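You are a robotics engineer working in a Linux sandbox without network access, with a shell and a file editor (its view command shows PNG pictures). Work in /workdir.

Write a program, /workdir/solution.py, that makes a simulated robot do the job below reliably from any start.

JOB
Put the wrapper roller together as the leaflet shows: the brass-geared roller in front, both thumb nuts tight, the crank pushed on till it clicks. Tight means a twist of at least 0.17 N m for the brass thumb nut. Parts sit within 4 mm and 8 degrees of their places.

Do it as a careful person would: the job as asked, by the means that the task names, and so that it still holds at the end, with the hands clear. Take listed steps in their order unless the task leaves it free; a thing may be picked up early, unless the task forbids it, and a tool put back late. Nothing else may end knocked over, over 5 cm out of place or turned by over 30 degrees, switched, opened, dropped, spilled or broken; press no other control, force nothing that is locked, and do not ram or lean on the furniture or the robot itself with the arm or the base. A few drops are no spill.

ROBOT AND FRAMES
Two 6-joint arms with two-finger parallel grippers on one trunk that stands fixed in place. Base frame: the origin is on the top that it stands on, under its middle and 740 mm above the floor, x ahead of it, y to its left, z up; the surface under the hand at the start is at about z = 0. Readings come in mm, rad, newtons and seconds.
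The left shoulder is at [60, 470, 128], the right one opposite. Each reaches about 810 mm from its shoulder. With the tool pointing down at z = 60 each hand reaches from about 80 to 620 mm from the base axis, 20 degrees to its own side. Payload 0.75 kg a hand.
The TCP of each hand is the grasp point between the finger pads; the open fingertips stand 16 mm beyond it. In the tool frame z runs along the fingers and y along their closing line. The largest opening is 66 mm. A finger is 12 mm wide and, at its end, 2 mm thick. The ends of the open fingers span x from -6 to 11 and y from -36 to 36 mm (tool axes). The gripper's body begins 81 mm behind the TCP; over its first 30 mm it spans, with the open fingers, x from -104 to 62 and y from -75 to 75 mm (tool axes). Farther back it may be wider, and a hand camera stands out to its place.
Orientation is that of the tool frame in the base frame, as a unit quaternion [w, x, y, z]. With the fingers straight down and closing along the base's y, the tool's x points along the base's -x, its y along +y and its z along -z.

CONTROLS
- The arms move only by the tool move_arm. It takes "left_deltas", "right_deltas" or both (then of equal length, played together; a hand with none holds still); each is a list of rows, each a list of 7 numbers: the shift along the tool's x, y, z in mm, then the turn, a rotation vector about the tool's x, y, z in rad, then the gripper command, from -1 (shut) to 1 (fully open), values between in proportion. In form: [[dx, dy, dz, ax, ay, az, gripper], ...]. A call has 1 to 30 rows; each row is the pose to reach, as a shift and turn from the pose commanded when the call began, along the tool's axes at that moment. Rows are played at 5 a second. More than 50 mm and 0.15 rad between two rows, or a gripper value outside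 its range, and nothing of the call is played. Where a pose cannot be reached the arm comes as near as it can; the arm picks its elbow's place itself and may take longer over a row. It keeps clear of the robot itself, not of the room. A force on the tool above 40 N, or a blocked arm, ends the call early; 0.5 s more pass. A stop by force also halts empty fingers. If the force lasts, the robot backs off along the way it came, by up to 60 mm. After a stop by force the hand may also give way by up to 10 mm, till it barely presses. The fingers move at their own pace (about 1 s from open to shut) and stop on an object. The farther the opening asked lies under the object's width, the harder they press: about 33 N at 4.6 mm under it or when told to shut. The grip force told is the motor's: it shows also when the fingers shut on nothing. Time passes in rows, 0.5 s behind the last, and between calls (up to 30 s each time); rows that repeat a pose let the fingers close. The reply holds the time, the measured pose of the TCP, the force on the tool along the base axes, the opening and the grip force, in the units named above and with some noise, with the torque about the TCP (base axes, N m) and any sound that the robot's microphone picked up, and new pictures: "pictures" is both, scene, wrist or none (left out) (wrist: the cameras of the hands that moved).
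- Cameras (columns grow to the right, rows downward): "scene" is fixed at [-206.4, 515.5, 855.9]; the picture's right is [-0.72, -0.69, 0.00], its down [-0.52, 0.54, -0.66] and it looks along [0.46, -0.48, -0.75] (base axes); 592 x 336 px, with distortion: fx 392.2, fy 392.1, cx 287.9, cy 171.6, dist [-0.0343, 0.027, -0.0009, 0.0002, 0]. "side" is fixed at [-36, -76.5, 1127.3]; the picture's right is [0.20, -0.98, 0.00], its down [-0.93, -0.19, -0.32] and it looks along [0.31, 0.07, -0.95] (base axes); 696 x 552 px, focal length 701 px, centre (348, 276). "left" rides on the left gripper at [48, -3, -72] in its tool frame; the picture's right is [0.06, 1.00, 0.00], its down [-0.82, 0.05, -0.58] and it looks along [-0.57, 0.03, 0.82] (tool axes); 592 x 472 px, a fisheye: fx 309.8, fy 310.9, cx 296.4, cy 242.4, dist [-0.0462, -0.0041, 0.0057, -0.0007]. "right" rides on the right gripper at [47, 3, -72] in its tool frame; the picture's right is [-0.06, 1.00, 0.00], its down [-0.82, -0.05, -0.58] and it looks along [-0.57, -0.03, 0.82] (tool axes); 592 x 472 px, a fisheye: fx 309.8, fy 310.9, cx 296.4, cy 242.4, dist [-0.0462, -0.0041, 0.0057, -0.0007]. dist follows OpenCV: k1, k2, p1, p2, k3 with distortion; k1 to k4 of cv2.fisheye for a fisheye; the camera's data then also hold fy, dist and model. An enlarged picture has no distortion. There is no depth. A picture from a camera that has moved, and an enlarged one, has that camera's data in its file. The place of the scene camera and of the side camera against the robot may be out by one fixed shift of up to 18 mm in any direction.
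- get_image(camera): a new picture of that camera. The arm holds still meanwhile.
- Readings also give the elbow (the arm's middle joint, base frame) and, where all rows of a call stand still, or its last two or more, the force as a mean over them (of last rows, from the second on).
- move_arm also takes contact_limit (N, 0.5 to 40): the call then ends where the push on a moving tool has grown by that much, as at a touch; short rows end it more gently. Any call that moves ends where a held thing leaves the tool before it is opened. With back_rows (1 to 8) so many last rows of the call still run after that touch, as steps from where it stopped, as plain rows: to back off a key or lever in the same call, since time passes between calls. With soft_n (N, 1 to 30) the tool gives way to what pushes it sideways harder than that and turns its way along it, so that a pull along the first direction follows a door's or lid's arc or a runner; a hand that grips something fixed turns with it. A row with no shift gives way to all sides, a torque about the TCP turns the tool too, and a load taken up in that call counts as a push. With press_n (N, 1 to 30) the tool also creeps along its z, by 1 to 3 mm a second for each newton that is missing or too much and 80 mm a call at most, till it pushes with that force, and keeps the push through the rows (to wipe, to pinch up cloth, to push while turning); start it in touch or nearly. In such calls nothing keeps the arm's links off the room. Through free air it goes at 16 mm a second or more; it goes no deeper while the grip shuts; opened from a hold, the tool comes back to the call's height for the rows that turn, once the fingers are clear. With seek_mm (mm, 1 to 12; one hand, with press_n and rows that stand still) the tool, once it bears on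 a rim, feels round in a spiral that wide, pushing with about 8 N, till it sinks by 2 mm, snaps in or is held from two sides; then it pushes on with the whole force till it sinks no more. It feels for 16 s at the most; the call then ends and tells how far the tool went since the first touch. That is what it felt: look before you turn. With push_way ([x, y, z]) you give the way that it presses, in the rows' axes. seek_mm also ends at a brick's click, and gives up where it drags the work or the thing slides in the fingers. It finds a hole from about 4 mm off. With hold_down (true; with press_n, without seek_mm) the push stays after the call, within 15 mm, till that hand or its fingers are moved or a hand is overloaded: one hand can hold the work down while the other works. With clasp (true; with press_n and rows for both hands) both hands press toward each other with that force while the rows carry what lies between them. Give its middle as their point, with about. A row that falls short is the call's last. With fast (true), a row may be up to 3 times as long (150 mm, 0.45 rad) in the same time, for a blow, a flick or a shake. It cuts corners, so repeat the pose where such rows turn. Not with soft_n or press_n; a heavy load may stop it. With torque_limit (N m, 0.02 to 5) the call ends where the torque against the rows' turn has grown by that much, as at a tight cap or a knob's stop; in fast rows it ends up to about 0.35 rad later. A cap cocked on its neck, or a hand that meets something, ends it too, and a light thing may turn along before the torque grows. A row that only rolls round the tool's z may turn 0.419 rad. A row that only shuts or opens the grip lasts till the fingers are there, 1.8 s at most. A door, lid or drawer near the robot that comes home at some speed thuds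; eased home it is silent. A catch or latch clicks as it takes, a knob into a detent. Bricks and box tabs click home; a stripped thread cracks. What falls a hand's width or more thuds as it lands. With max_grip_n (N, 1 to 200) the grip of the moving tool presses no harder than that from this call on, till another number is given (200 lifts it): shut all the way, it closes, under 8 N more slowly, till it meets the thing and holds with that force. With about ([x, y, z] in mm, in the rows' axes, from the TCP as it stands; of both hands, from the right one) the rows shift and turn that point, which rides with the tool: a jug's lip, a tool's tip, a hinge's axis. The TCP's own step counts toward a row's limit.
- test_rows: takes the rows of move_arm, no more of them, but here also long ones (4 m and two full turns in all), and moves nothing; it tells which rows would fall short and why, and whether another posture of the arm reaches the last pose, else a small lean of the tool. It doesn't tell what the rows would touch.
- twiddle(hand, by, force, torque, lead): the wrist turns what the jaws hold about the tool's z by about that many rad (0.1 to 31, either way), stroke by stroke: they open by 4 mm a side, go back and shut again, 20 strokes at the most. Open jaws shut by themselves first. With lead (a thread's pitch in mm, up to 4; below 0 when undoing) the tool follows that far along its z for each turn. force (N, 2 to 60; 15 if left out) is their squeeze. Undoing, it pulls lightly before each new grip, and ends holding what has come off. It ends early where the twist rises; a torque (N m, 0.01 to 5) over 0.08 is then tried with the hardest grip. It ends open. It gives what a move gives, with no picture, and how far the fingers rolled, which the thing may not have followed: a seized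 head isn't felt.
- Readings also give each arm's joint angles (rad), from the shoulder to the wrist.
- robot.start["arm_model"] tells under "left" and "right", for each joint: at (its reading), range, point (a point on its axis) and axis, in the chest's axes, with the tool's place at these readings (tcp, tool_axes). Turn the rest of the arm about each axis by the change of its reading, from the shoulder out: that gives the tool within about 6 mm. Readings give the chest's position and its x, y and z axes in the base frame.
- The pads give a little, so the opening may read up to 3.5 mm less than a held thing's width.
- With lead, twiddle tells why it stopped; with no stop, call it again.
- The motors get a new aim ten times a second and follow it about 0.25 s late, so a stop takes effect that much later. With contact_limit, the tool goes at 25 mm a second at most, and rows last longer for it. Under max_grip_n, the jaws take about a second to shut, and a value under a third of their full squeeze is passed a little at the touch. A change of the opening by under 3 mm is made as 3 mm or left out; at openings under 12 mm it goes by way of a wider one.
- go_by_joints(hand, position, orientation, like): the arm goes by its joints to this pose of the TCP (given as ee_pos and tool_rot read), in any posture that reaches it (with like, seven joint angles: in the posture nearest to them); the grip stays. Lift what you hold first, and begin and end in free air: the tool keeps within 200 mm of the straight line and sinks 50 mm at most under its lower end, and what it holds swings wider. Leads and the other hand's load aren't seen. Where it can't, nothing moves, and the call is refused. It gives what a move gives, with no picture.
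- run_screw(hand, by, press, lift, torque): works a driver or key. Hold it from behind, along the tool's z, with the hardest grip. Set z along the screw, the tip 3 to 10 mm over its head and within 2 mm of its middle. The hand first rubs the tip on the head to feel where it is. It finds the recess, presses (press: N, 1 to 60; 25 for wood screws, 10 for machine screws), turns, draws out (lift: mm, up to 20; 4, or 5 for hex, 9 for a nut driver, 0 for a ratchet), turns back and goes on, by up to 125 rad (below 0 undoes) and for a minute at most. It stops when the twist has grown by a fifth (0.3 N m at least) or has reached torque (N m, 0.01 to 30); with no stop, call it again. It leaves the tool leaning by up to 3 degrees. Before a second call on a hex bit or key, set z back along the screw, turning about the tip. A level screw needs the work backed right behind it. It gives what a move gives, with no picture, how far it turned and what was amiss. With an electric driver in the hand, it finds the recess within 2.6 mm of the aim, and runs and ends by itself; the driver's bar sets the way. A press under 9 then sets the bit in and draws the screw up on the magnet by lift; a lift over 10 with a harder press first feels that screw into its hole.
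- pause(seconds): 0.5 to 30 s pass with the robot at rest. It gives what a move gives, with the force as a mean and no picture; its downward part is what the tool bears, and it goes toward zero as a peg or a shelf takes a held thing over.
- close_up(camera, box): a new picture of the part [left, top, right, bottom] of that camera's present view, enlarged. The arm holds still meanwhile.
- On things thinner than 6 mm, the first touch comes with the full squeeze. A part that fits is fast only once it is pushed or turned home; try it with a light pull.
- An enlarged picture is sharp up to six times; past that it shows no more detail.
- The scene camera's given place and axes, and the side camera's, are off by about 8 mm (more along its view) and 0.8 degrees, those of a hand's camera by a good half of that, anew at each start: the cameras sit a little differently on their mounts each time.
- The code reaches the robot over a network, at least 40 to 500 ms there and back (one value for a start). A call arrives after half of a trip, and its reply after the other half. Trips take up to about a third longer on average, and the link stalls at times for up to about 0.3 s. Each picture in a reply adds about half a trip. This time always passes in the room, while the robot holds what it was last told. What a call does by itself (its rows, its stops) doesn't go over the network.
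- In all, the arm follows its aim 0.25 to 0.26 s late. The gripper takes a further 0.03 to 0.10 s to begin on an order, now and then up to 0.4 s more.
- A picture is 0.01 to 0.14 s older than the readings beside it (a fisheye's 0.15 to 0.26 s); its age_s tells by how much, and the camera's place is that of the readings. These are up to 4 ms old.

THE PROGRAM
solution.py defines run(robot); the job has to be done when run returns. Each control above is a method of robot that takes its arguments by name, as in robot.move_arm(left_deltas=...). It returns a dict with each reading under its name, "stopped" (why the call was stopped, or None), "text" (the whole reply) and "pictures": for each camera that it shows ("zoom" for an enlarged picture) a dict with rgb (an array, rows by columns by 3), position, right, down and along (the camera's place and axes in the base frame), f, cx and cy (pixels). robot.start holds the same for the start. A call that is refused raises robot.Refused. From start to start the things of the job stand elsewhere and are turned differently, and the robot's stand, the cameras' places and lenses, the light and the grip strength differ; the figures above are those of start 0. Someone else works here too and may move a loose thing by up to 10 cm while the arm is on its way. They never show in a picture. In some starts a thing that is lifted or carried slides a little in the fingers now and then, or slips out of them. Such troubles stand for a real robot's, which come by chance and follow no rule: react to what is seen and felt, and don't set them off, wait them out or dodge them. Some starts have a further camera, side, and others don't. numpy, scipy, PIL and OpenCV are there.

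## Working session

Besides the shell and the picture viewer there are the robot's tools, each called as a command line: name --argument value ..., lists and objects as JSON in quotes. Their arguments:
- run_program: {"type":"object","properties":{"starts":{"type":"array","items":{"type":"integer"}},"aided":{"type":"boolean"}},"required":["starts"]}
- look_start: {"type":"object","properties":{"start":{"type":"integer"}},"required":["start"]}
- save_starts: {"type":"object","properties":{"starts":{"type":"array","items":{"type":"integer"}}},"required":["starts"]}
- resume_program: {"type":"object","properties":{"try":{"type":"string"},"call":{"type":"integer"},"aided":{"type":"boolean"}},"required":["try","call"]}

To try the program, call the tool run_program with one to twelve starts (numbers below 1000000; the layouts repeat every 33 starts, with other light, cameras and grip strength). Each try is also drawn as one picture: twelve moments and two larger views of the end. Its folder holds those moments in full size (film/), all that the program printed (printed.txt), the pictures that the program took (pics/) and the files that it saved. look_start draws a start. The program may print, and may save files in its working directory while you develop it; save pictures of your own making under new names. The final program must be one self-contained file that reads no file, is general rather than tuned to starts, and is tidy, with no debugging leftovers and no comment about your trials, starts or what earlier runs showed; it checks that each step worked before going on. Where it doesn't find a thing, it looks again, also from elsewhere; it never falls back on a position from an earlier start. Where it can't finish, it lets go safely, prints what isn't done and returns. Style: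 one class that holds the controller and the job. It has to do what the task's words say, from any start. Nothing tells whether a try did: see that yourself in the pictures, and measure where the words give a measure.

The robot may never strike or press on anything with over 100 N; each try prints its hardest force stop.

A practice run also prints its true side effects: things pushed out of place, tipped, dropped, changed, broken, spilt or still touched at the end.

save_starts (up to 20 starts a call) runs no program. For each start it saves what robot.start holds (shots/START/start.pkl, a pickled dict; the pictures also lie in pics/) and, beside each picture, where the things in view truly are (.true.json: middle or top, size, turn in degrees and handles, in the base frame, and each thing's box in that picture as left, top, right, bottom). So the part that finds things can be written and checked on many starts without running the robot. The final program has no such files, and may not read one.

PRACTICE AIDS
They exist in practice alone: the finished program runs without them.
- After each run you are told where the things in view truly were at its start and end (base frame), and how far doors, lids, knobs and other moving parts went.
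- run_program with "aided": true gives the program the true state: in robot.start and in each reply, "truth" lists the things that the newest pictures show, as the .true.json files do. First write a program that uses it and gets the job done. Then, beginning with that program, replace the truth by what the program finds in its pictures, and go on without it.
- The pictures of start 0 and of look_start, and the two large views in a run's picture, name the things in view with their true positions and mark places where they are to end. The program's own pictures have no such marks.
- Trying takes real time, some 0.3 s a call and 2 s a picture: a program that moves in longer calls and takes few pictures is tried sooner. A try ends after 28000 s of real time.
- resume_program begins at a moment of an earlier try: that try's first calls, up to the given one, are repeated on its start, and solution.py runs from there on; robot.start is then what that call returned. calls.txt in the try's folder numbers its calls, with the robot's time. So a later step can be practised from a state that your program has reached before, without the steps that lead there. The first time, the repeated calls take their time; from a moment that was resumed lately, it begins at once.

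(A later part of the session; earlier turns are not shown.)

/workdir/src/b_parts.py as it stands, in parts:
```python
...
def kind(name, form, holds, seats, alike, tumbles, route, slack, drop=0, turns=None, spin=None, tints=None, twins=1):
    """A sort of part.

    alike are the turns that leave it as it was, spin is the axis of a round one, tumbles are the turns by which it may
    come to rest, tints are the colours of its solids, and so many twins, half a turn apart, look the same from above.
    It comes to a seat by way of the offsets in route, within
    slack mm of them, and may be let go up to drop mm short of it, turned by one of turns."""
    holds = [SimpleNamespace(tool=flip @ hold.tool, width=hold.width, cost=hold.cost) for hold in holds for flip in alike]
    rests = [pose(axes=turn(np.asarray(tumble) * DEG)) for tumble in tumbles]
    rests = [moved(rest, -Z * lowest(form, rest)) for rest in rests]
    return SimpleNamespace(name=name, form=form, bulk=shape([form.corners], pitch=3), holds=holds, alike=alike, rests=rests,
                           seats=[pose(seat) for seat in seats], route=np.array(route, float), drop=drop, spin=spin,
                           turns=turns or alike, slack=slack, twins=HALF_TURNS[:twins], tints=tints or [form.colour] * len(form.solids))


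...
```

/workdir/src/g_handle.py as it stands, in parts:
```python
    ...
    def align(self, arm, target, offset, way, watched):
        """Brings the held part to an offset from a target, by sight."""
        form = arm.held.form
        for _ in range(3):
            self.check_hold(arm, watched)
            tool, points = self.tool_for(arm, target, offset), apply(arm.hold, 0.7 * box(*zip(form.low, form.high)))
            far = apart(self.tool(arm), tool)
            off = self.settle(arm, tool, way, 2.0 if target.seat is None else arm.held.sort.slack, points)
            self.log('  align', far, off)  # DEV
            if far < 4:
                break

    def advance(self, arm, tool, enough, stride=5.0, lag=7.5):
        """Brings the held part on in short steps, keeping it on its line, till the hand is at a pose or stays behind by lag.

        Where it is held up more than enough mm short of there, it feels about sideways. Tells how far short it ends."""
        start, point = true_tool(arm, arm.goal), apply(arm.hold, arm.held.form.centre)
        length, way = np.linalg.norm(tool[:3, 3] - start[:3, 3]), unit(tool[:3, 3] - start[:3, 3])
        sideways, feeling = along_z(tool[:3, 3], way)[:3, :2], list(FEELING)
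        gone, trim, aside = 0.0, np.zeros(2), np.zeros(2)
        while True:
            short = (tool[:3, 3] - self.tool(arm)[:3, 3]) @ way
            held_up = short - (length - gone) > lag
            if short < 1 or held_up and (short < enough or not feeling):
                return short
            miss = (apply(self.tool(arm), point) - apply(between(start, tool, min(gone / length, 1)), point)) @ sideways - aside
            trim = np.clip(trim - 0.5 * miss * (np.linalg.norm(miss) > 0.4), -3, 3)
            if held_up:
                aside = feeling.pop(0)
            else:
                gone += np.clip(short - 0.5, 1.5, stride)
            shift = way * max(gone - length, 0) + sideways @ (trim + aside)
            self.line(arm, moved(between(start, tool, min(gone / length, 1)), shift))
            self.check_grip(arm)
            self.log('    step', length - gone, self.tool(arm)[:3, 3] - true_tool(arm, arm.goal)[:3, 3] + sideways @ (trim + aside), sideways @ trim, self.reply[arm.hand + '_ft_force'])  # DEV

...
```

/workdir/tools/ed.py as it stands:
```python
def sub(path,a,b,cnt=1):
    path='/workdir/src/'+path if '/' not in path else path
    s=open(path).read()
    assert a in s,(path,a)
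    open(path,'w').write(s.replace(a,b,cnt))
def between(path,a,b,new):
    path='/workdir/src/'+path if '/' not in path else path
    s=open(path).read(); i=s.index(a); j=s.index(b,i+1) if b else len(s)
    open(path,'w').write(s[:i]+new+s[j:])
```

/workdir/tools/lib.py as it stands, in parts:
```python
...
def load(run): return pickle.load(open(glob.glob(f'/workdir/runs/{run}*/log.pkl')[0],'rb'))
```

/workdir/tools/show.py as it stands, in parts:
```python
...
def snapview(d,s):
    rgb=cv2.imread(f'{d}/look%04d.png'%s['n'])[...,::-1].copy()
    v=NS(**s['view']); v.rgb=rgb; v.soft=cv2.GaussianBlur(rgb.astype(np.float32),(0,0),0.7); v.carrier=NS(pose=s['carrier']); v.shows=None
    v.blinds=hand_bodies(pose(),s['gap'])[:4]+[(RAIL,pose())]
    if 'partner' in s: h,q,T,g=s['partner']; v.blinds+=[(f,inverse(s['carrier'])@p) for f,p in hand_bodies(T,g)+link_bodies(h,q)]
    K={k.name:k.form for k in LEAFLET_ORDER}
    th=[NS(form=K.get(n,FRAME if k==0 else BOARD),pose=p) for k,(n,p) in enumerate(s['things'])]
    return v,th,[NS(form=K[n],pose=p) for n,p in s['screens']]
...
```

```bash
cd /workdir && cat src/d_arm.py; cat tools/harness.py; cat tools/lg; cat tools/ed.py; cat tools/show.py; cat tools/frommark.py
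```

```text
# ---------------------------------------------------------------- the arms

HANDS = ('left', 'right')
SIGN = {'left': -1, 'right': 1}
SHOULDER = {'left': np.array([60, 470, 128.0]), 'right': np.array([60, -470, 128.0])}
UPPER_ARM, CRANK_ANGLE, FOREARM, WRIST = 305.9, 0.196, 300.0, 199.7
JOINT_LOW = np.array([-2.8, -1.7, 0.45, -2.5, 0.3, -2.95])
JOINT_HIGH = np.array([2.8, 1.15, 3.0, 2.5, 2.1, 2.95])


def forward(hand, q):
    """The tool's pose at these joint angles, and a point on each joint's axis and its direction."""
    s = SIGN[hand]
    swing = turn(Z * s * q[0])
    fore = swing @ turn(Y * (q[1] + q[2]))
    rolled = fore @ turn(Z * s * q[3])
    axes = rolled @ turn(Y * q[4]) @ turn(Z * s * q[5])
    elbow = SHOULDER[hand] + swing @ turn(Y * (q[1] + CRANK_ANGLE)) @ Z * UPPER_ARM
    wrist = elbow + fore[:, 2] * FOREARM
    points = np.array([SHOULDER[hand], SHOULDER[hand], elbow, wrist, wrist, wrist])
    lines = np.array([s * Z, swing[:, 1], swing[:, 1], s * fore[:, 2], rolled[:, 1], s * axes[:, 2]])
    return pose(wrist + axes[:, 2] * WRIST, axes), points, lines


def joints_for(hand, tool):
    """Joint angles for a tool pose, elbow up and wrist unflipped; None unless they are well inside their limits."""
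    s = SIGN[hand]
    x, y, z = tool[:3, 3] - tool[:3, 2] * WRIST - SHOULDER[hand]
    cosine = (x * x + y * y + z * z - UPPER_ARM ** 2 - FOREARM ** 2) / (2 * UPPER_ARM * FOREARM)
    if abs(cosine) >= 1:
        return None
    heading, bend = np.arctan2(y, x), np.arccos(cosine)
    lean = np.arctan2(np.hypot(x, y), z) - np.arctan2(FOREARM * np.sin(bend), UPPER_ARM + FOREARM * cosine)
    rest = (turn(Z * heading) @ turn(Y * (lean + bend))).T @ tool[:3, :3]
    q = np.array([s * heading, lean - CRANK_ANGLE, bend + CRANK_ANGLE, s * np.arctan2(rest[1, 2], rest[0, 2]),
                  np.arccos(np.clip(rest[2, 2], -1, 1)), s * np.arctan2(rest[2, 1], -rest[2, 0])])
    return q if np.all((q > JOINT_LOW) & (q < JOINT_HIGH)) else None


def jacobian(hand, q):
    """Twist of the tool, in its own axes, for a turn of each joint."""
    tool, points, lines = forward(hand, q)
    return np.c_[np.cross(lines, tool[:3, 3] - points) @ tool[:3, :3], lines @ tool[:3, :3]].T


def pointing(heading, lean=0.0, roll=0.0):
    """Tool axes: fingers down, leaning by lean towards heading, the camera behind them unless rolled (degrees)."""
    return turn(Z * heading * DEG) @ turn(Y * (180 - lean) * DEG) @ turn(Z * roll * DEG)




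def along_z(start, way):
    way = unit(way)
    side = unit(np.cross(way, (0.6, 0.8, 0.0123)))
    return pose(start, np.c_[side, np.cross(way, side), way])


UPPER_LINK = shape([barrel(2, [(40, 50), (UPPER_ARM + 35, 50)], sides=8)], pitch=12)
FORE_LINK = shape([barrel(2, [(-30, 36), (FOREARM, 36)], sides=8)], pitch=12)
ARM_FOOT = shape([barrel(2, [(0, 112), (22, 112)], sides=8), barrel(2, [(22, 80), (175, 80)], sides=8)], pitch=12)
POLE = shape([barrel(2, [(0, 62), (25, 62)], sides=8), box((-30, 30), (-30, 30), (25, 900))], pitch=12)
FIXTURES = [(POLE, pose())] + [(ARM_FOOT, pose(SHOULDER[hand] * (1, 1, 0))) for hand in HANDS]


def link_bodies(hand, q):
    shoulder, _, elbow, wrist = forward(hand, q)[1][:4]
    return [(UPPER_LINK, along_z(shoulder, elbow - shoulder)), (FORE_LINK, along_z(elbow, wrist - elbow))]


# How the true tool pose differs from the readings: offsets of the six joints, of the tool, of the arm's foot,
# and a rest that holds only near the present posture.
JOINTS, TOOL, FOOT, LOCAL = (slice(k, k + 6) for k in range(0, 24, 6))
LOCAL_DOUBT = spread(0.6, 0.18)
FIRST_DOUBT = block_diag(np.diag((np.array([1.2, 1, 1.2, 3.5, 1.8, 3]) * DEG) ** 2), spread(0.6, 0.25),
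                         spread((12, 12, 3), (0.5, 0.5, 2)), LOCAL_DOUBT)

# Per joint, in rad: half the band in which friction holds it, how far it sags, and the run-up that takes up the band.
SLACK = np.array([4.5, 14, 6, 5, 5, 5]) / 1000
FIRST_SAG = np.array([0, -18, -8, 0, 0, 0]) / 1000
SAG_LIMITS = np.array([[-10, -50, -45, -14, -25, -14], [10, 5, 15, 14, 15, 14]]) / 1000
RUN_UP = np.array([5, 8, 10, 8, 10, 8]) / 1000


def foot_shift(arm):
    return pose(SHOULDER[arm.hand]) @ step(arm.error[FOOT]) @ pose(-SHOULDER[arm.hand])


def true_tool(arm, q):
    """Where the tool is thought to be when the joints read q."""
    return foot_shift(arm) @ forward(arm.hand, q + arm.error[JOINTS])[0] @ step(arm.error[TOOL] + arm.error[LOCAL])


def readings_for(arm, tool):
    """What the joints read when the tool truly is at this pose; None out of reach."""
    q = joints_for(arm.hand, inverse(foot_shift(arm)) @ tool @ inverse(step(arm.error[TOOL] + arm.error[LOCAL])))
    return None if q is None else q - arm.error[JOINTS]


def error_slopes(arm, q):
    """Twist of the true tool, in its own axes, for each of the arm's errors."""
    foot = adjoint(inverse(true_tool(arm, q)) @ pose(SHOULDER[arm.hand]))
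    return np.hstack([jacobian(arm.hand, q + arm.error[JOINTS]), np.eye(6), foot, np.eye(6)])
"""dev harness: logs, checkpoints"""
import sys,time,pickle,traceback
sys.path.insert(0,'/workdir/tools')
import lib
from lib import *
def fmt(a):
    if isinstance(a,(float,np.floating)): return '%.2f'%a
    if isinstance(a,np.ndarray) and a.shape==(6,): return '['+' '.join('%.1f'%x for x in a*[1,1,1,57.3,57.3,57.3])+']'
    if isinstance(a,np.ndarray) and a.shape==(4,4): return fmt(twist_of(a))
    if isinstance(a,(list,tuple,np.ndarray)): return '['+' '.join(fmt(x) for x in a)+']'
    return str(a)
class Spy:
    def __init__(s,robot): s.r=robot; s.n=0; s.pics=0; s.truth=robot.start.get('truth'); s.start=robot.start; s.Refused=robot.Refused; s.time=0; s.last=None
    def __getattr__(s,name):
        f=getattr(s.r,name)
        def call(**kw):
            s.n+=1; r=f(**kw); s.time=r.get('time_s',s.time); s.last=r
            if r.get('pictures'): s.pics+=1
            if r.get('truth'): s.truth=r['truth']
            return r
        return call
class Dev(WrapperRollerJob):
    def __init__(s,robot):
        s.out=open('log.txt','w',buffering=1); s.traces=[]; s.snaps=[]; s.t0=time.time()
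        super().__init__(Spy(robot))
    def log(s,*a): print('%4d %4.0f'%(s.robot.n,s.robot.time),*map(fmt,a),file=s.out)
    def trace(s,arm,learn): s.traces.append(dict(n=s.robot.n,hand=arm.hand,goal=arm.goal,q=arm.q,cmd=arm.command,learn=learn,sag=arm.sag,ways=arm.ways,held=arm.held.sort.name if arm.held else None,force=s.reply[arm.hand+'_ft_force']))
    def keep(s,v):
        v.n=s.robot.n; cv2.imwrite('look%04d.png'%v.n,v.rgb[...,::-1])
    def snap(s,views,things,expected):
        th=[s.frame,s.board,*things]
        s.log('  study',' '.join('%s%d %s'%(v.carrier.arm.hand[0],v.n,fmt(twist_of(inverse(e)@v.carrier.pose))) for v,e in zip(views,expected)),' '.join('%s:%.2f/%d'%(t.sort.name[:5] if hasattr(t,'sort') else 'fb'[t is s.board],getattr(t,'support',0),getattr(t,'count',0)) for t in th))
        for view,e in zip(views,expected):
            p=s.other(view.carrier.arm)
            s.snaps.append(dict(n=view.n,view={k:v for k,v in vars(view).items() if k not in('rgb','soft','blinds','carrier','shows')},carrier=view.carrier.pose,q=view.carrier.q,gap=view.carrier.gap,hand=view.carrier.arm.hand,expected=e,partner=(p.hand,p.q,s.tool(p),p.gap),
            things=[(t.sort.name if hasattr(t,'sort') else 'board',t.pose) for t in th],screens=[(t.sort.name,t.pose) for t in s.things if not any(t is o for o in things)]))
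    def true(s,name):
        """true place of things of that name, in the true frame's axes"""
        T=s.robot.truth or []; fr=[t for t in T if 'frame' in t['name']]
        if not fr: return None
        R=turn(Z*(fr[0]['yaw']+90)*DEG); o=np.array(fr[0]['centre'])-R@(0,14,77)
        return ' '.join('T%s yaw %d tilt %d'%(np.round(R.T@(np.array(t['centre'])-o)).astype(int).tolist(),t['yaw'],t['tilt']) for t in T if name.split()[0] in t['name'].split())+' frame %s %d'%(fr[0]['centre'][:2],fr[0]['yaw'])
    def mark(s,name):
        s.log('MARK',name)
        def th(t): return dict(sort=t.sort.name,pose=t.pose,seat=t.seat,**{k:v for k,v in vars(t).items() if k in('tight','done','tries')})
        idx=lambda t:None if t is None else [k for k,o in enumerate(s.things) if o is t][0]
        st=dict(things=[th(t) for t in s.things],frame=s.frame.pose,fcov=s.frame.covariance,board=s.board.pose,arms=[{**vars(a),'held':idx(a.held),'view':NS(**{**vars(a.view),'soft':None,'blinds':(),'carrier':None})} for a in s.arms],n=s.robot.n,time=s.robot.time,name=name)
        pickle.dump(st,open('mark_%04d.pkl'%s.robot.n,'wb'))
    def resume(s):
        """restores the state saved at the moment robot.start is from"""
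        st0=s.robot.start
        if st0['time_s']<1: return False
        for f in sorted(glob.glob('/workdir/runs/*/mark_*.pkl'))[::-1]:
            st=pickle.load(open(f,'rb'))
            if abs(st['time']-st0['time_s'])<0.6 and all(np.abs(a['read'][:3,3]-st0[a['hand']+'_ee_pos']).max()<1.5 for a in st['arms']): break
        else: raise Exception('no mark for %s'%st0['time_s'])
        K={k.name:k for k in LEAFLET_ORDER}
        s.things=[NS(**{'tight':False,**t,'sort':K[t['sort']],'form':K[t['sort']].form}) for t in st['things']]
        s.frame=NS(form=FRAME,pose=st['frame'],covariance=st['fcov'],support=0,count=0); s.board=NS(form=BOARD,pose=st['board'],support=0,count=0)
        s.arms=[NS(**{**a,'held':None if a['held'] is None else s.things[a['held']]}) for a in st['arms']]
        s.robot.n=st['n']; s.robot.time=st['time']; s.note(st0); s.log('resumed',f,st['name']); return True
    def save(s):
        pickle.dump(dict(traces=s.traces,snaps=s.snaps),open('dev.pkl','wb'))
        print('calls',s.robot.n,'pics',s.robot.pics,'real %.0f cpu %.0f'%(time.time()-s.t0,time.process_time()))
#!/bin/bash
# lg RUN [from_call] [to_call] : compact log
awk -v a=${2:-30} -v b=${3:-99999} '($1+0>=a && $1+0<=b) || $1+0==0' /workdir/runs/$1*/log.txt | grep -v -e candidate -e MARK | cut -c1-${W:-190}
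def sub(path,a,b,cnt=1):
    path='/workdir/src/'+path if '/' not in path else path
    s=open(path).read()
    assert a in s,(path,a)
    open(path,'w').write(s.replace(a,b,cnt))
def between(path,a,b,new):
    path='/workdir/src/'+path if '/' not in path else path
    s=open(path).read(); i=s.index(a); j=s.index(b,i+1) if b else len(s)
    open(path,'w').write(s[:i]+new+s[j:])
"""show.py run n1 n2 ... : overlays of the last study of those looks"""
import sys; sys.path.insert(0,'/workdir/tools')
from lib import *
def snapview(d,s):
    rgb=cv2.imread(f'{d}/look%04d.png'%s['n'])[...,::-1].copy()
    v=NS(**s['view']); v.rgb=rgb; v.soft=cv2.GaussianBlur(rgb.astype(np.float32),(0,0),0.7); v.carrier=NS(pose=s['carrier']); v.shows=None
    v.blinds=hand_bodies(pose(),s['gap'])[:4]+[(RAIL,pose())]
    if 'partner' in s: h,q,T,g=s['partner']; v.blinds+=[(f,inverse(s['carrier'])@p) for f,p in hand_bodies(T,g)+link_bodies(h,q)]
    K={k.name:k.form for k in LEAFLET_ORDER}
    th=[NS(form=K.get(n,FRAME if k==0 else BOARD),pose=p) for k,(n,p) in enumerate(s['things'])]
    return v,th,[NS(form=K[n],pose=p) for n,p in s['screens']]
if __name__=='__main__':
    d=glob.glob('/workdir/runs/%s*'%sys.argv[1])[0]; S=pickle.load(open(d+'/dev.pkl','rb'))['snaps']
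    sc=float(os.environ.get('SC',1)); ims=[]
    for n in map(int,sys.argv[2:]):
        s=[x for x in S if x['n']==n][-1]; v,th,scr=snapview(d,s)
        im=draw(v,th,sc,screens=scr); cv2.putText(im,str(n),(5,20),0,.7,(0,255,255),2); ims.append(im)
    montage(ims,'/workdir/v/m.png',min(len(ims),int(os.environ.get('COLS',3))),1)
"""job(run, n): a Dev job in the state of a mark, without a robot"""
import sys; sys.path.insert(0,'/workdir/tools')
from harness import *
def job(run,n):
    st=pickle.load(open(glob.glob('/workdir/runs/%s*/mark_%04d.pkl'%(run,n))[0],'rb'))
    s=Dev.__new__(Dev); s.robot=NS(n=n,time=0,truth=None); s.out=sys.stdout; s.snaps=[]; s.traces=[]; s.last_place=None
    K={k.name:k for k in LEAFLET_ORDER}
    s.things=[NS(**{'tight':False,**t,'sort':K[t['sort']],'form':K[t['sort']].form}) for t in st['things']]
    s.frame=NS(form=FRAME,pose=st['frame'],covariance=st['fcov'],support=0,count=0); s.board=NS(form=BOARD,pose=st['board'],support=0,count=0)
    s.arms=[NS(**{**a,'held':None if a['held'] is None else s.things[a['held']]}) for a in st['arms']]
    return s
from show import snapview
def survey_of(run):
    """job after bearings, and the survey views"""
    d=glob.glob('/workdir/runs/%s*'%run)[0]; n=int(sorted(glob.glob(d+'/mark_*.pkl'))[0][-8:-4]); s=job(run,n)
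    S={x['n']:x for x in pickle.load(open(d+'/dev.pkl','rb'))['snaps'] if x['n']<=n}
    return s,[snapview(d,x)[0] for x in S.values()]
```

```bash
cd /workdir && python3 - <<'E'
import sys; sys.path.insert(0,'tools')
from ed import *
sub('g_handle.py',"""            if far < 4:
                break
""","""            if far < 4:
                break
        if off > 4:
            raise RuntimeError(f'the {arm.held.sort.name} could not be brought in line')
""")
sub('g_handle.py',"""            trim = np.clip(trim - 0.5""","""            if np.linalg.norm(miss) > 5.5:
                raise RuntimeError(f'the {arm.held.sort.name} was pushed aside')
            trim = np.clip(trim - 0.5""")
between('b_parts.py','''    """A sort of part.''','''    holds = [SimpleNamespace(tool=flip''','''    """A sort of part.

    alike are the turns that leave it as it was, spin is the axis of a round one, tumbles are the turns by which it may
    come to rest, tints are the colours of its solids, and so many twins, half a turn apart, look the same from above.
    It comes to a seat by way of the offsets in route, within slack mm of them, and may be let go up to drop mm short
    of it, turned by one of turns."""
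''')
E
ls runs | tail -8; ls shots/0; cat shots/0/pics/*side*.true.json 2>/dev/null | head -c 2500
```

```text
022_start5
023_start12
023_start5
024_start12
024_start3
025_start3
026_start3
027_start3
pics
start.pkl
{"time_s": 0.0, "things": [{"name": "steel flour pan", "centre": [225.0, 285.0, 18.0], "size": [152.0, 100.0, 20.0], "yaw": -153.0, "tilt": 5, "foot_top_z": [0.0, 35.0], "handles": [[203.0, 328.0, 20.0]], "box": [126, 242, 205, 344]}, {"name": "white wiper bar", "centre": [515.0, -290.0, 23.0], "size": [204.0, 8.0, 30.0], "yaw": -90.0, "tilt": 0, "foot_top_z": [8.0, 38.0], "box": [476, 182, 600, 215]}, {"name": "drive roller", "centre": [490.0, 281.0, 25.0], "size": [30.0, 30.0, 239.0], "yaw": 0.0, "tilt": 90, "foot_top_z": [8.0, 42.0], "box": [141, 129, 277, 166]}, {"name": "blue bearing block", "centre": [294.0, 120.0, 23.0], "size": [20.0, 92.0, 29.0], "yaw": -177.0, "tilt": 0, "foot_top_z": [8.0, 37.0], "box": [243, 260, 301, 282]}, {"name": "white wiper bar", "centre": [558.0, -355.0, 4.0], "size": [204.0, 8.0, 30.0], "yaw": 87.0, "tilt": 90, "foot_top_z": [0.0, 8.0], "box": [515, 166, 635, 209]}, {"name": "idler roller", "centre": [420.0, 292.0, 25.0], "size": [30.0, 30.0, 217.0], "yaw": 0.0, "tilt": 90, "foot_top_z": [8.0, 42.0], "box": [129, 164, 255, 202]}, {"name": "blue bearing block", "centre": [225.0, 32.0, 19.0], "size": [20.0, 92.0, 29.0], "yaw": 83.0, "tilt": 15, "foot_top_z": [-7.0, 45.0], "box": [299, 294, 329, 352]}, {"name": "yellow hopper", "centre": [179.0, -300.0, 26.0], "size": [153.0, 94.0, 44.0], "yaw": -51.0, "tilt": 5, "foot_top_z": [0.0, 52.0], "handles": [[226.0, -359.0, 40.0]], "box": [458, 374, 564, 443]}, {"name": "grey gear guard", "centre": [375.0, -195.0, 58.0], "size": [24.0, 84.0, 100.0], "yaw": -90.0, "tilt": 0, "foot_top_z":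 [8.0, 108.0], "box": [463, 219, 489, 271]}, {"name": "brass thumb nut", "centre": [275.0, -85.0, 17.0], "size": [24.0, 22.0, 18.0], "yaw": -90.0, "tilt": 0, "foot_top_z": [8.0, 26.0], "box": [385, 300, 400, 316]}, {"name": "brass thumb nut", "centre": [269.0, -139.0, 17.0], "size": [24.0, 22.0, 18.0], "yaw": -77.0, "tilt": 0, "foot_top_z": [8.0, 26.0], "box": [417, 310, 432, 326]}, {"name": "crank", "centre": [400.0, -317.0, 19.0], "size": [78.0, 22.0, 85.0], "yaw": 0.0, "tilt": 90, "foot_top_z": [8.0, 30.0], "box": [515, 241, 573, 285]}, {"name": "red roller frame", "centre": [415.0, 14.0, 77.0], "size": [248.0, 130.0, 138.0], "yaw": -90.0, "tilt": 0, "foot_top_z": [8.0, 146.0], "box": [271, 154, 429, 269]}, {"name": "green drying board", "centre": [385.0, 0.0, 11.0], "size": [840.0, 310.0, 22.0], "yaw": -90.0, "tilt": 0, "foot_top_z": [0.0, 22.0], "box": [92, 124, 611, 376]}, {"name": "wrapper 
```

run_program --starts '[0,1,2,9]' --aided true

```text
start 0: the program ran to its end; ended at 516 s after 235 calls; force stops 0; side effects: none; picture: runs/028_start0/film.png
truly, at the start (base frame, mm): steel flour pan middle [225.0, 285.0, 18.0], turned -153.0 degrees; white wiper bar middle [515.0, -290.0, 23.0], turned -90.0 degrees; drive roller middle [490.0, 281.0, 25.0], turned 0.0 degrees; blue bearing block middle [294.0, 120.0, 23.0], turned -177.0 degrees; white wiper bar middle [558.0, -355.0, 4.0], turned 87.0 degrees; idler roller middle [420.0, 292.0, 25.0], turned 0.0 degrees; blue bearing block middle [225.0, 32.0, 19.0], turned 83.0 degrees; yellow hopper middle [179.0, -300.0, 26.0], turned -51.0 degrees; grey gear guard middle [375.0, -195.0, 58.0], turned -90.0 degrees; brass thumb nut middle [275.0, -85.0, 17.0], turned -90.0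 degrees; brass thumb nut middle [269.0, -139.0, 17.0], turned -77.0 degrees; crank middle [400.0, -317.0, 19.0], turned 0.0 degrees; red roller frame middle [415.0, 14.0, 77.0], turned -90.0 degrees; green drying board middle [385.0, 0.0, 11.0], turned -90.0 degrees; wrapper roller leaflet middle [640.0, 68.0, 133.0], turned -90.0 degrees
truly, at the end (base frame, mm): steel flour pan middle [415.0, 0.0, 31.0], turned 90.0 degrees; white wiper bar middle [453.0, -2.0, 105.0], turned -90.0 degrees; drive roller middle [490.0, 281.0, 25.0], turned 0.0 degrees; blue bearing block middle [294.0, 120.0, 23.0], turned -177.0 degrees; white wiper bar middle [579.0, -353.0, 4.0], turned 92.0 degrees; idler roller middle [420.0, 292.0, 25.0], turned 0.0 degrees; blue bearing block middle [225.0, 32.0, 19.0], turned 83.0 degrees; yellow hopper middle [179.0, -300.0, 26.0], turned -51.0 degrees; grey gear guard middle [375.0, -195.0, 58.0], turned -90.0 degrees; brass thumb nut middle [275.0, -85.0, 17.0], turned -90.0 degrees; brass thumb nut middle [269.0, -139.0, 17.0], turned -77.0 degrees; crank middle [400.0, -317.0, 19.0], turned 0.0 degrees; label feeder middle [321.0, -650.0, 38.0], turned -90.0 degrees; delivery label middle [295.0, -650.0, 75.0], turned -90.0 degrees; red roller frame middle [415.0, 14.0, 77.0], turned -90.0 degrees; green drying board middle [385.0, 0.0, 11.0], turned -90.0 degrees
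calls 235 pics 52 real 484 cpu 144

start 1: the program ran to its end; ended at 973 s after 621 calls; force stops 0; side effects: none; picture: runs/028_start1/film.png
truly, at the start (base frame, mm): steel flour pan middle [241.0, 323.0, 18.0], turned -166.0 degrees; white wiper bar middle [515.0, -290.0, 23.0], turned -90.0 degrees; drive roller middle [490.0, 281.0, 25.0], turned 0.0 degrees; blue bearing block middle [172.0, -135.0, 15.0], turned -54.0 degrees; white wiper bar middle [470.0, -290.0, 23.0], turned -90.0 degrees; idler roller middle [420.0, 292.0, 25.0], turned 0.0 degrees; blue bearing block middle [169.0, 82.0, 15.0], turned -106.0 degrees; yellow hopper middle [208.0, -315.0, 26.0], turned -119.0 degrees; grey gear guard middle [375.0, -195.0, 58.0], turned -90.0 degrees; brass thumb nut middle [265.0, -43.0, 17.0], turned -132.0 degrees; brass thumb nut middle [279.0, -183.0, 17.0], turned -178.0 degrees; crank middle [400.0, -317.0, 19.0], turned 0.0 degrees; red roller frame middle [415.0, 14.0, 77.0], turned -90.0 degrees; green drying board middle [385.0, 0.0, 11.0], turned -90.0 degrees; wrapper roller leaflet middle [637.0, 0.0, 133.0], turned -90.0 degrees
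truly, at the end (base frame, mm): steel flour pan middle [415.0, 0.0, 31.0], turned -90.0 degrees; white wiper bar middle [377.0, -3.0, 105.0], turned -90.0 degrees; drive roller middle [399.0, -5.0, 98.0], turned 0.0 degrees; blue bearing block middle [414.0, -91.0, 118.0], turned 90.0 degrees; white wiper bar middle [453.0, 0.0, 105.0], turned -90.0 degrees; idler roller middle [431.0, 6.0, 98.0], turned 180.0 degrees; blue bearing block middle [415.0, 90.0, 119.0], turned -90.0 degrees; yellow hopper middle [208.0, -315.0, 26.0], turned -119.0 degrees; grey gear guard middle [375.0, -195.0, 58.0], turned -90.0 degrees; brass thumb nut middle [265.0, -43.0, 17.0], turned -132.0 degrees; brass thumb nut middle [415.0, -90.0, 142.0], turned 140.0 degrees; crank middle [400.0, -318.0, 19.0], turned 0.0 degrees; red roller frame middle [415.0, 14.0, 77.0], turned -90.0 degrees; green drying board middle [385.0, 0.0, 11.0], turned -90.0 degrees; wrapper roller leaflet middle [637.0, 0.0, 133.0], turned -90.0 degrees
calls 621 pics 83 real 902 cpu 40

start 2: the program ran to its end; ended at 429 s after 247 calls; force stops 0; side effects: none; picture: runs/028_start2/film.png
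truly, at the start (base frame, mm): steel flour pan middle [293.0, 260.0, 18.0], turned -166.0 degrees; white wiper bar middle [515.0, -290.0, 23.0], turned -90.0 degrees; drive roller middle [490.0, 281.0, 25.0], turned 0.0 degrees; blue bearing block middle [202.0, 8.0, 15.0], turned 73.0 degrees; white wiper bar middle [470.0, -290.0, 23.0], turned -90.0 degrees; idler roller middle [420.0, 292.0, 25.0], turned 0.0 degrees; blue bearing block middle [224.0, 87.0, 19.0], turned -127.0 degrees; yellow hopper middle [208.0, -327.0, 26.0], turned 89.0 degrees; grey gear guard middle [375.0, -195.0, 58.0], turned -90.0 degrees; brass thumb nut middle [295.0, -109.0, 17.0], turned -118.0 degrees; brass thumb nut middle [275.0, -155.0, 17.0], turned -90.0 degrees; crank middle [400.0, -317.0, 19.0], turned 0.0 degrees; delivery label middle [295.0, -650.0, 75.0], turned -90.0 degrees; red roller frame middle [415.0, 14.0, 77.0], turned -90.0 degrees; label feeder middle [321.0, -650.0, 38.0], turned -90.0 degrees; green drying board middle [385.0, 0.0, 11.0], turned -90.0 degrees
truly, at the end (base frame, mm): steel flour pan middle [415.0, -1.0, 31.0], turned 90.0 degrees; white wiper bar middle [453.0, -1.0, 105.0], turned -90.0 degrees; drive roller middle [490.0, 281.0, 25.0], turned 0.0 degrees; blue bearing block middle [202.0, 8.0, 15.0], turned 73.0 degrees; white wiper bar middle [377.0, -2.0, 105.0], turned 90.0 degrees; idler roller middle [420.0, 292.0, 25.0], turned 0.0 degrees; blue bearing block middle [224.0, 87.0, 19.0], turned -127.0 degrees; yellow hopper middle [208.0, -327.0, 26.0], turned 89.0 degrees; grey gear guard middle [375.0, -195.0, 58.0], turned -90.0 degrees; brass thumb nut middle [295.0, -109.0, 17.0], turned -118.0 degrees; brass thumb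 nut middle [275.0, -155.0, 17.0], turned -90.0 degrees; crank middle [400.0, -317.0, 19.0], turned 0.0 degrees; delivery label middle [295.0, -650.0, 75.0], turned -90.0 degrees; red roller frame middle [415.0, 14.0, 77.0], turned -90.0 degrees; green drying board middle [385.0, 0.0, 11.0], turned -90.0 degrees; label feeder middle [321.0, -650.0, 38.0], turned -90.0 degrees
calls 247 pics 56 real 348 cpu 37

start 9: the program ran to its end; ended at 1048 s after 604 calls; force stops 0; side effects: none; picture: runs/028_start9/film.png
truly, at the start (base frame, mm): steel flour pan middle [273.0, 328.0, 18.0], turned 35.0 degrees; white wiper bar middle [554.0, -328.0, 15.0], turned 89.0 degrees; drive roller middle [490.0, 281.0, 25.0], turned 0.0 degrees; blue bearing block middle [207.0, -65.0, 10.0], turned -5.0 degrees; white wiper bar middle [470.0, -290.0, 23.0], turned -90.0 degrees; idler roller middle [420.0, 292.0, 25.0], turned 0.0 degrees; blue bearing block middle [210.0, 156.0, 10.0], turned 160.0 degrees; yellow hopper middle [258.0, -353.0, 30.0], turned 167.0 degrees; grey gear guard middle [375.0, -195.0, 58.0], turned -90.0 degrees; brass thumb nut middle [275.0, -85.0, 17.0], turned -90.0 degrees; brass thumb nut middle [275.0, -155.0, 17.0], turned -90.0 degrees; crank middle [400.0, -317.0, 19.0], turned 0.0 degrees; red roller frame middle [415.0, 14.0, 77.0], turned -90.0 degrees; green drying board middle [385.0, 0.0, 11.0], turned -90.0 degrees; wrapper roller leaflet middle [644.0, 2.0, 133.0], turned -90.0 degrees
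truly, at the end (base frame, mm): steel flour pan middle [414.0, -1.0, 31.0], turned 90.0 degrees; white wiper bar middle [376.0, -2.0, 105.0], turned 90.0 degrees; drive roller middle [399.0, -6.0, 98.0], turned 0.0 degrees; blue bearing block middle [414.0, -91.0, 118.0], turned 90.0 degrees; white wiper bar middle [452.0, -1.0, 105.0], turned -90.0 degrees; idler roller middle [431.0, 7.0, 98.0], turned 180.0 degrees; blue bearing block middle [414.0, 90.0, 119.0], turned 90.0 degrees; yellow hopper middle [258.0, -353.0, 30.0], turned 167.0 degrees; grey gear guard middle [375.0, -195.0, 58.0], turned -90.0 degrees; brass thumb nut middle [275.0, -85.0, 17.0], turned -90.0 degrees; brass thumb nut middle [414.0, -90.0, 142.0], turned -12.0 degrees; crank middle [400.0, -318.0, 19.0], turned 0.0 degrees; red roller frame middle [415.0, 14.0, 77.0], turned -90.0 degrees; green drying board middle [385.0, 0.0, 11.0], turned -90.0 degrees; wrapper roller leaflet middle [644.0, 2.0, 133.0], turned -90.0 degrees
calls 604 pics 79 real 970 cpu 40
```

```bash
cd /workdir; for s in 0 1 2 9; do echo "== $s"; grep -e TROUBLE -e Error -e stopped runs/028_start$s/log.txt | cut -c1-160 | head -14; done
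```

```text
== 0
  44   88 TROUBLE a pose is out of reach of the left arm
 162  277 TROUBLE no hand can take the bar
 170  313 TROUBLE no hand can take the bar
 176  341 TROUBLE no hand can take the bar
 182  370 TROUBLE no hand can take the bar
 188  398 TROUBLE no hand can take the bar
 194  427 TROUBLE no hand can take the bar
 209  469 TROUBLE the fingers did not shut on the bar
 232  512 TROUBLE the fingers did not shut on the bar
 235  515 TROUBLE the bar is not where it was
    raise RuntimeError(f'the {thing.sort.name} is not where it was')
RuntimeError: the bar is not where it was
== 1
 401  686     roll 5.20 [-0.66 -91.19 154.07] -0.88 22.70 -0.24 stopped in row 9 (right hand): the torque grew by the amount
 411  700     roll 0.60 [-3.10 -90.38 152.52] -2.30 21.80 -0.24 stopped in row 3 (right hand): the torque grew by the amount
 417  708 TROUBLE a nut did not get tight
 425  718     roll 5.20 [-1.27 -90.97 152.70] -2.68 22.30 -0.21 stopped in row 2 (right hand): the torque grew by the amount
 434  730     roll 0.60 [-3.21 -90.46 153.99] -2.31 21.80 -0.32 stopped in row 4 (right hand): the torque grew by the amount
 440  738 TROUBLE a nut did not get tight
 448  748     roll 5.20 [-2.34 -91.22 154.46] -2.68 22.30 -0.24 stopped in row 2 (right hand): the torque grew by the amount
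 455  757     roll 0.60 [-2.59 -90.06 152.12] -2.29 21.80 -0.25 stopped in row 5 (right hand): the torque grew by the amount
 461  764 TROUBLE a nut did not get tight
 469  774     roll 5.20 [-1.77 -91.18 153.00] -2.67 22.30 -0.23 stopped in row 2 (right hand): the torque grew by the amount
 480  789     roll 5.20 [-2.91 -90.08 154.02] -2.24 22.00 -0.29 stopped in row 3 (right hand): the torque grew by the amount
 485  796     roll 0.60 [-4.82 -89.88 153.42] -2.23 21.80 -0.22 stopped in row 6 (right hand): the torque grew by the amount
 491  805 TROUBLE a nut did not get tight
 500  816     roll 5.20 [-2.19 -91.16 152.40] -2.69 22.70 -0.24 stopped in row 2 (right hand): the torque grew by the amount
== 2
 167  278 TROUBLE the idler is not where it was
 177  296 TROUBLE the idler is not where it was
 187  316 TROUBLE the idler is not where it was
 197  335 TROUBLE the idler is not where it was
 207  354 TROUBLE the idler is not where it was
 217  372 TROUBLE the idler is not where it was
 227  391 TROUBLE the idler is not where it was
 237  410 TROUBLE the idler is not where it was
 247  429 TROUBLE the idler is not where it was
    raise RuntimeError(f'the {thing.sort.name} is not where it was')
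RuntimeError: the idler is not where it was
== 9
 387  740     roll 5.20 [-1.30 -90.69 154.14] -0.99 21.70 -0.46 stopped in row 9 (right hand): the torque grew by the amount
 396  754     roll 0.60 [-1.89 -90.98 154.40] -2.17 21.70 -0.24 stopped in row 5 (right hand): the torque grew by the amount
 402  761 TROUBLE a nut did not get tight
 410  772     roll 5.20 [-0.58 -90.54 153.63] -2.72 22.00 -0.15 stopped in row 2 (right hand): the torque grew by the amount
 422  790     roll 5.20 [1.89 -90.78 154.16] -2.13 21.70 -0.26 stopped in row 3 (right hand): the torque grew by the amount
 427  797     roll 0.60 [1.54 -90.02 154.18] -2.71 21.70 -0.16 stopped in row 3 (right hand): the torque grew by the amount
 433  804 TROUBLE a nut did not get tight
 441  815     roll 5.20 [4.93 -88.47 154.29] -2.69 21.30 -0.32 stopped in row 2 (right hand): the torque grew by the amount
 454  834     roll 5.20 [3.37 -91.27 152.47] -2.11 21.70 -0.31 stopped in row 3 (right hand): the torque grew by the amount
 462  845     roll 0.60 [1.88 -89.50 153.50] -2.67 21.70 -0.17 stopped in row 3 (right hand): the torque grew by the amount
 468  852 TROUBLE a nut did not get tight
 478  866     roll 5.20 [4.79 -88.74 153.19] -2.68 21.30 -0.31 stopped in row 2 (right hand): the torque grew by the amount
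 486  878     roll 0.60 [0.51 -90.88 154.81] -2.08 21.70 -0.10 stopped in row 6 (right hand): the torque grew by the amount
 492  886 TROUBLE a nut did not get tight
```

```bash
cd /workdir && W=170 tools/lg 028_start1 385 445 | grep -v -e "  step" | head -50
```

```text
 385  640     roll 5.20 [0.18 -89.39 152.96] 2.44 21.80 0.12 
 387  644     roll -5.08 [-0.32 -90.69 152.98] -2.61 39.80 -0.05 
 389  652     roll 5.20 [-0.08 -91.07 152.36] 2.56 21.60 0.11 
 391  657     roll -5.08 [0.30 -91.55 153.65] -2.49 39.60 -0.08 
 393  664     roll 5.20 [-0.52 -91.01 154.02] 2.68 21.60 0.13 
 395  669     roll -5.44 [0.09 -90.18 154.05] -2.73 39.60 -0.08 
 397  676     roll 5.20 [-0.09 -90.01 153.37] 2.44 22.50 0.11 
 399  682     roll -5.08 [-0.89 -91.71 154.28] -2.61 40.50 -0.04 
 401  686     roll 5.20 [-0.66 -91.19 154.07] -0.88 22.70 -0.24 stopped in row 9 (right hand): the torque grew by the amount
 404  690     roll -1.63 [0.08 -91.55 159.92] -2.51 40.50 -0.09 
 411  700     roll 0.60 [-3.10 -90.38 152.52] -2.30 21.80 -0.24 stopped in row 3 (right hand): the torque grew by the amount
 417  708   study r417 [-0.5 0.2 -0.5 0.0 -0.1 0.2] f:0.86/115 b:0.97/92
 417  708   left at nut free 0.92 [0.8 -90.4 135.0 0.2 -0.2 0.1] seat 0.92 34 [0.2 -90.4 133.2 -0.0 -0.0 0.0] T[-150, -43, 17] yaw -132 tilt 0 T[0, -90, 142] yaw 144 tilt
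 417  708   study r417 [-0.5 0.2 -0.5 0.0 -0.1 0.1] f:0.85/118 b:0.97/92 nut:0.92/34
 417  708 TROUBLE a nut did not get tight
 420  711   study r420 [-0.0 -0.2 -0.5 -0.0 0.0 -0.2] f:0.89/58 b:0.97/107
 421  712     roll -0.00 [0.91 -91.36 167.75] -2.75 45.70 -0.10 
 425  718     roll 5.20 [-1.27 -90.97 152.70] -2.68 22.30 -0.21 stopped in row 2 (right hand): the torque grew by the amount
 428  721     roll 0.05 [-1.86 -91.27 149.68] -2.65 40.30 0.06 
 434  730     roll 0.60 [-3.21 -90.46 153.99] -2.31 21.80 -0.32 stopped in row 4 (right hand): the torque grew by the amount
 440  738   study r440 [-0.5 0.1 -0.5 0.0 0.0 0.1] f:0.87/122 b:0.97/93
 440  738   left at nut free 0.92 [0.9 -90.7 135.1 -0.8 -0.2 0.2] seat 0.89 34 [0.3 -90.4 133.2 -0.0 -0.0 0.0] T[-150, -43, 17] yaw -132 tilt 0 T[0, -90, 142] yaw 144 til
 440  738   study r440 [-0.5 0.1 -0.5 0.0 0.0 0.2] f:0.86/121 b:0.97/93 nut:0.89/34
 440  738 TROUBLE a nut did not get tight
 443  742   study r443 [-0.0 -0.2 -0.4 -0.0 -0.0 -0.1] f:0.91/58 b:0.97/109
 444  743     roll -0.00 [1.06 -92.64 167.53] -2.75 45.70 -0.09 
  File "solution.py", line 15, in run
    for sort in LEAFLET_ORDER: j.mount(sort)
                               ~~~~~~~^^^^^^
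  File "/workdir/v/all_6170aa80.py", line 1708, in mount
    self.tighten(self.slack_nuts()[0])
    ~~~~~~~~~~~~^^^^^^^^^^^^^^^^^^^^^^
  File "/workdir/v/all_6170aa80.py", line 1665, in tighten
    raise RuntimeError('a nut did not get tight')
RuntimeError: a nut did not get tight
```

```bash
cd /workdir && W=200 tools/lg 028_start2 160 180 | head -30; grep "candidate idler" runs/028_start2/log.txt | head -12
```

```text
 162  261   study r161 [0.2 -0.3 0.0 0.0 -0.0 0.0] l162 [-0.0 0.1 0.0 -0.0 0.0 -0.0] f:0.96/276 b:0.92/203
 162  261   left at bar free 0.91 [-38.4 -2.3 105.5 1.0 0.2 179.9] seat 0.91 174 [-38.2 -2.2 105.4 0.1 0.1 179.9] T[38, -1, 105] yaw -90 tilt 0 T[-38, -2, 105] yaw 90 tilt 0 frame [415.0, 14.0] -90
 162  261   study r161 [0.2 -0.3 0.1 -0.0 -0.0 0.0] l162 [0.0 0.1 0.0 -0.0 0.0 -0.0] f:0.96/275 b:0.92/203 bar:0.91/171
 162  261 PLAN idler [425.7 286.5 25.3 0.0 -0.2 -0.5] left 1.87 open 54 to [438.0 0.1 98.0 0.1 -30.0 0.2] 21 44
 167  278   study l167 [0.1 -0.9 -0.8 0.1 0.1 -0.0] f:0.00/0 b:0.97/102
 167  278   study l167 [0.2 -0.9 -0.8 0.1 0.0 -0.0] f:0.00/0 b:0.97/102 idler:0.45/151
 167  278 TROUBLE the idler is not where it was
 174  290   study l171 [-0.1 0.0 -1.1 -0.0 0.0 -0.1] f:0.87/67 b:0.98/189
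 174  290   study l174 [0.4 -0.4 -0.1 -0.0 -0.0 0.0] f:0.91/82 b:0.97/140
 174  290 PLAN idler [424.5 285.9 24.8 0.6 -0.0 -0.6] left 1.89 open 54 to [438.2 -0.9 98.0 0.1 -30.0 0.2] 21 44
 177  296   study l177 [-0.1 -0.4 -0.1 0.1 0.0 -0.0] f:0.00/0 b:0.97/102
 177  296   study l177 [-0.0 -0.3 -0.1 0.1 0.0 0.0] f:0.00/0 b:0.97/102 idler:0.47/152
 177  296 TROUBLE the idler is not where it was
  File "solution.py", line 15, in run
    for sort in LEAFLET_ORDER: j.mount(sort)
                               ~~~~~~~^^^^^^
  File "/workdir/v/all_6170aa80.py", line 1710, in mount
    self.take(self.locate(sort))
    ~~~~~~~~~^^^^^^^^^^^^^^^^^^^
  File "/workdir/v/all_6170aa80.py", line 1474, in take
    raise RuntimeError(f'the {thing.sort.name} is not where it was')
RuntimeError: the idler is not where it was

  29   41   candidate idler 0.53 0.68 0.80 542 0.51 [425.7 286.5 25.3 0.0 -0.2 -0.5]
  29   41   candidate idler 0.28 0.40 0.19 572 0.13 [425.0 256.3 26.5 -1.8 0.0 -1.1]
  29   41   candidate idler 0.27 0.32 0.35 335 0.12 [308.6 401.5 27.7 -0.7 0.5 -90.1]
  29   41   candidate idler 0.27 0.32 0.18 572 0.11 [417.5 257.7 24.6 0.1 -0.1 -3.8]
  29   41   candidate idler 0.25 0.12 0.10 189 0.05 [152.9 -329.8 16.5 0.0 -0.6 176.9]
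 174  290   candidate idler 0.53 0.54 0.79 332 0.43 [424.5 285.9 24.8 0.6 -0.0 -0.6]
 174  290   candidate idler 0.30 0.36 0.28 298 0.14 [444.2 224.6 23.4 0.8 -0.1 0.1]
 174  290   candidate idler 0.30 0.43 0.34 296 0.18 [325.3 399.3 23.4 0.2 0.3 -89.5]
 174  290   candidate idler 0.24 0.39 0.30 314 0.08 [430.4 337.6 24.0 -0.0 -0.3 -177.6]
 174  290   candidate idler 0.23 0.13 0.26 226 0.06 [468.4 338.0 24.2 -0.0 0.3 -179.6]
 184  309   candidate idler 0.57 0.53 0.74 327 0.43 [424.6 286.1 24.9 0.5 -0.0 -0.5]
 184  309   candidate idler 0.29 0.36 0.28 297 0.13 [444.3 224.3 23.9 1.4 -0.1 0.2]
```

```bash
cd /workdir && SC=1.6 COLS=2 python3 tools/show.py 028_start2 167 174
```

```text
(no output)
```

View /workdir/v/m.png

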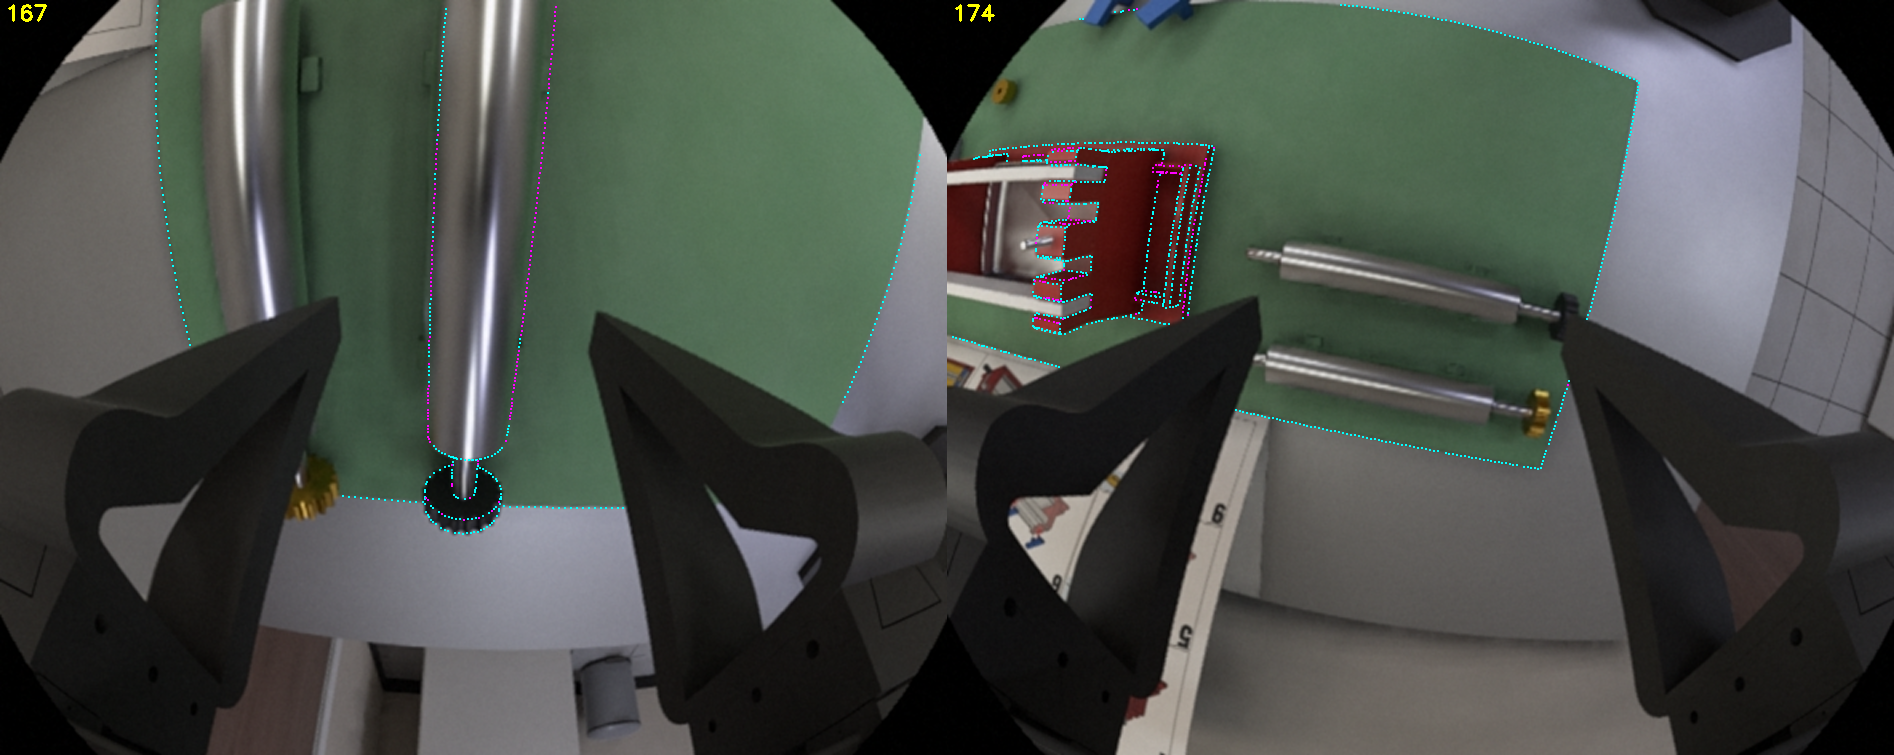

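```bash
cd /workdir && cat > /tmp/p.py <<'E'
import sys; sys.path.insert(0,'/workdir/tools')
from show import *
d=glob.glob('/workdir/runs/028_start2')[0]; S=pickle.load(open(d+'/dev.pkl','rb'))['snaps']
s=[x for x in S if x['n']==167][-1]; v,th,scr=snapview(d,s)
for y in (60,150,240):
    print(y)
    for x0,x1 in ((262,284),(318,350)):
        print(' '.join('%d:%d,%d,%d'%(x,*v.rgb[y,x]) for x in range(x0,x1,2)))
im=cv2.resize(v.rgb[0:340,230:380,::-1],None,fx=3,fy=3,interpolation=cv2.INTER_NEAREST)
im=np.clip(im*1.6,0,255).astype(np.uint8)
cv2.imwrite('v/m.png',im)
E
python3 /tmp/p.py
```

```text
60
262:53,67,50 264:50,62,48 266:48,60,46 268:48,62,46 270:51,67,48 272:46,60,44 274:59,66,55 276:74,76,70 278:85,83,78 280:91,87,82 282:95,91,85
318:116,114,115 320:117,115,113 322:108,104,102 324:100,97,92 326:94,91,87 328:86,87,80 330:76,83,73 332:67,80,67 334:57,76,58 336:57,78,57 338:52,69,53 340:57,72,57 342:61,77,62 344:64,82,64 346:69,86,68 348:69,88,68
150
262:49,62,49 264:47,60,47 266:48,62,49 268:55,69,56 270:57,64,57 272:63,64,61 274:76,75,73 276:86,83,82 278:94,89,86 280:98,93,89 282:98,92,87
318:76,75,74 320:70,72,68 322:62,70,62 324:58,71,59 326:56,74,57 328:57,77,58 330:63,83,65 332:64,82,66 334:62,82,66 336:63,81,65 338:64,83,67 340:67,87,69 342:65,85,68 344:69,89,71 346:68,88,69 348:67,88,69
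240
262:48,62,49 264:48,61,50 266:54,68,56 268:61,71,63 270:72,76,73 272:80,78,75 274:87,83,79 276:90,87,83 278:93,88,86 280:92,87,86 282:88,83,82
318:56,76,59 320:59,81,64 322:62,82,67 324:62,82,67 326:63,83,68 328:64,85,69 330:67,87,72 332:70,91,74 334:68,89,72 336:68,90,73 338:68,90,72 340:68,89,73 342:67,89,72 344:68,91,73 346:68,91,73 348:69,93,74
```

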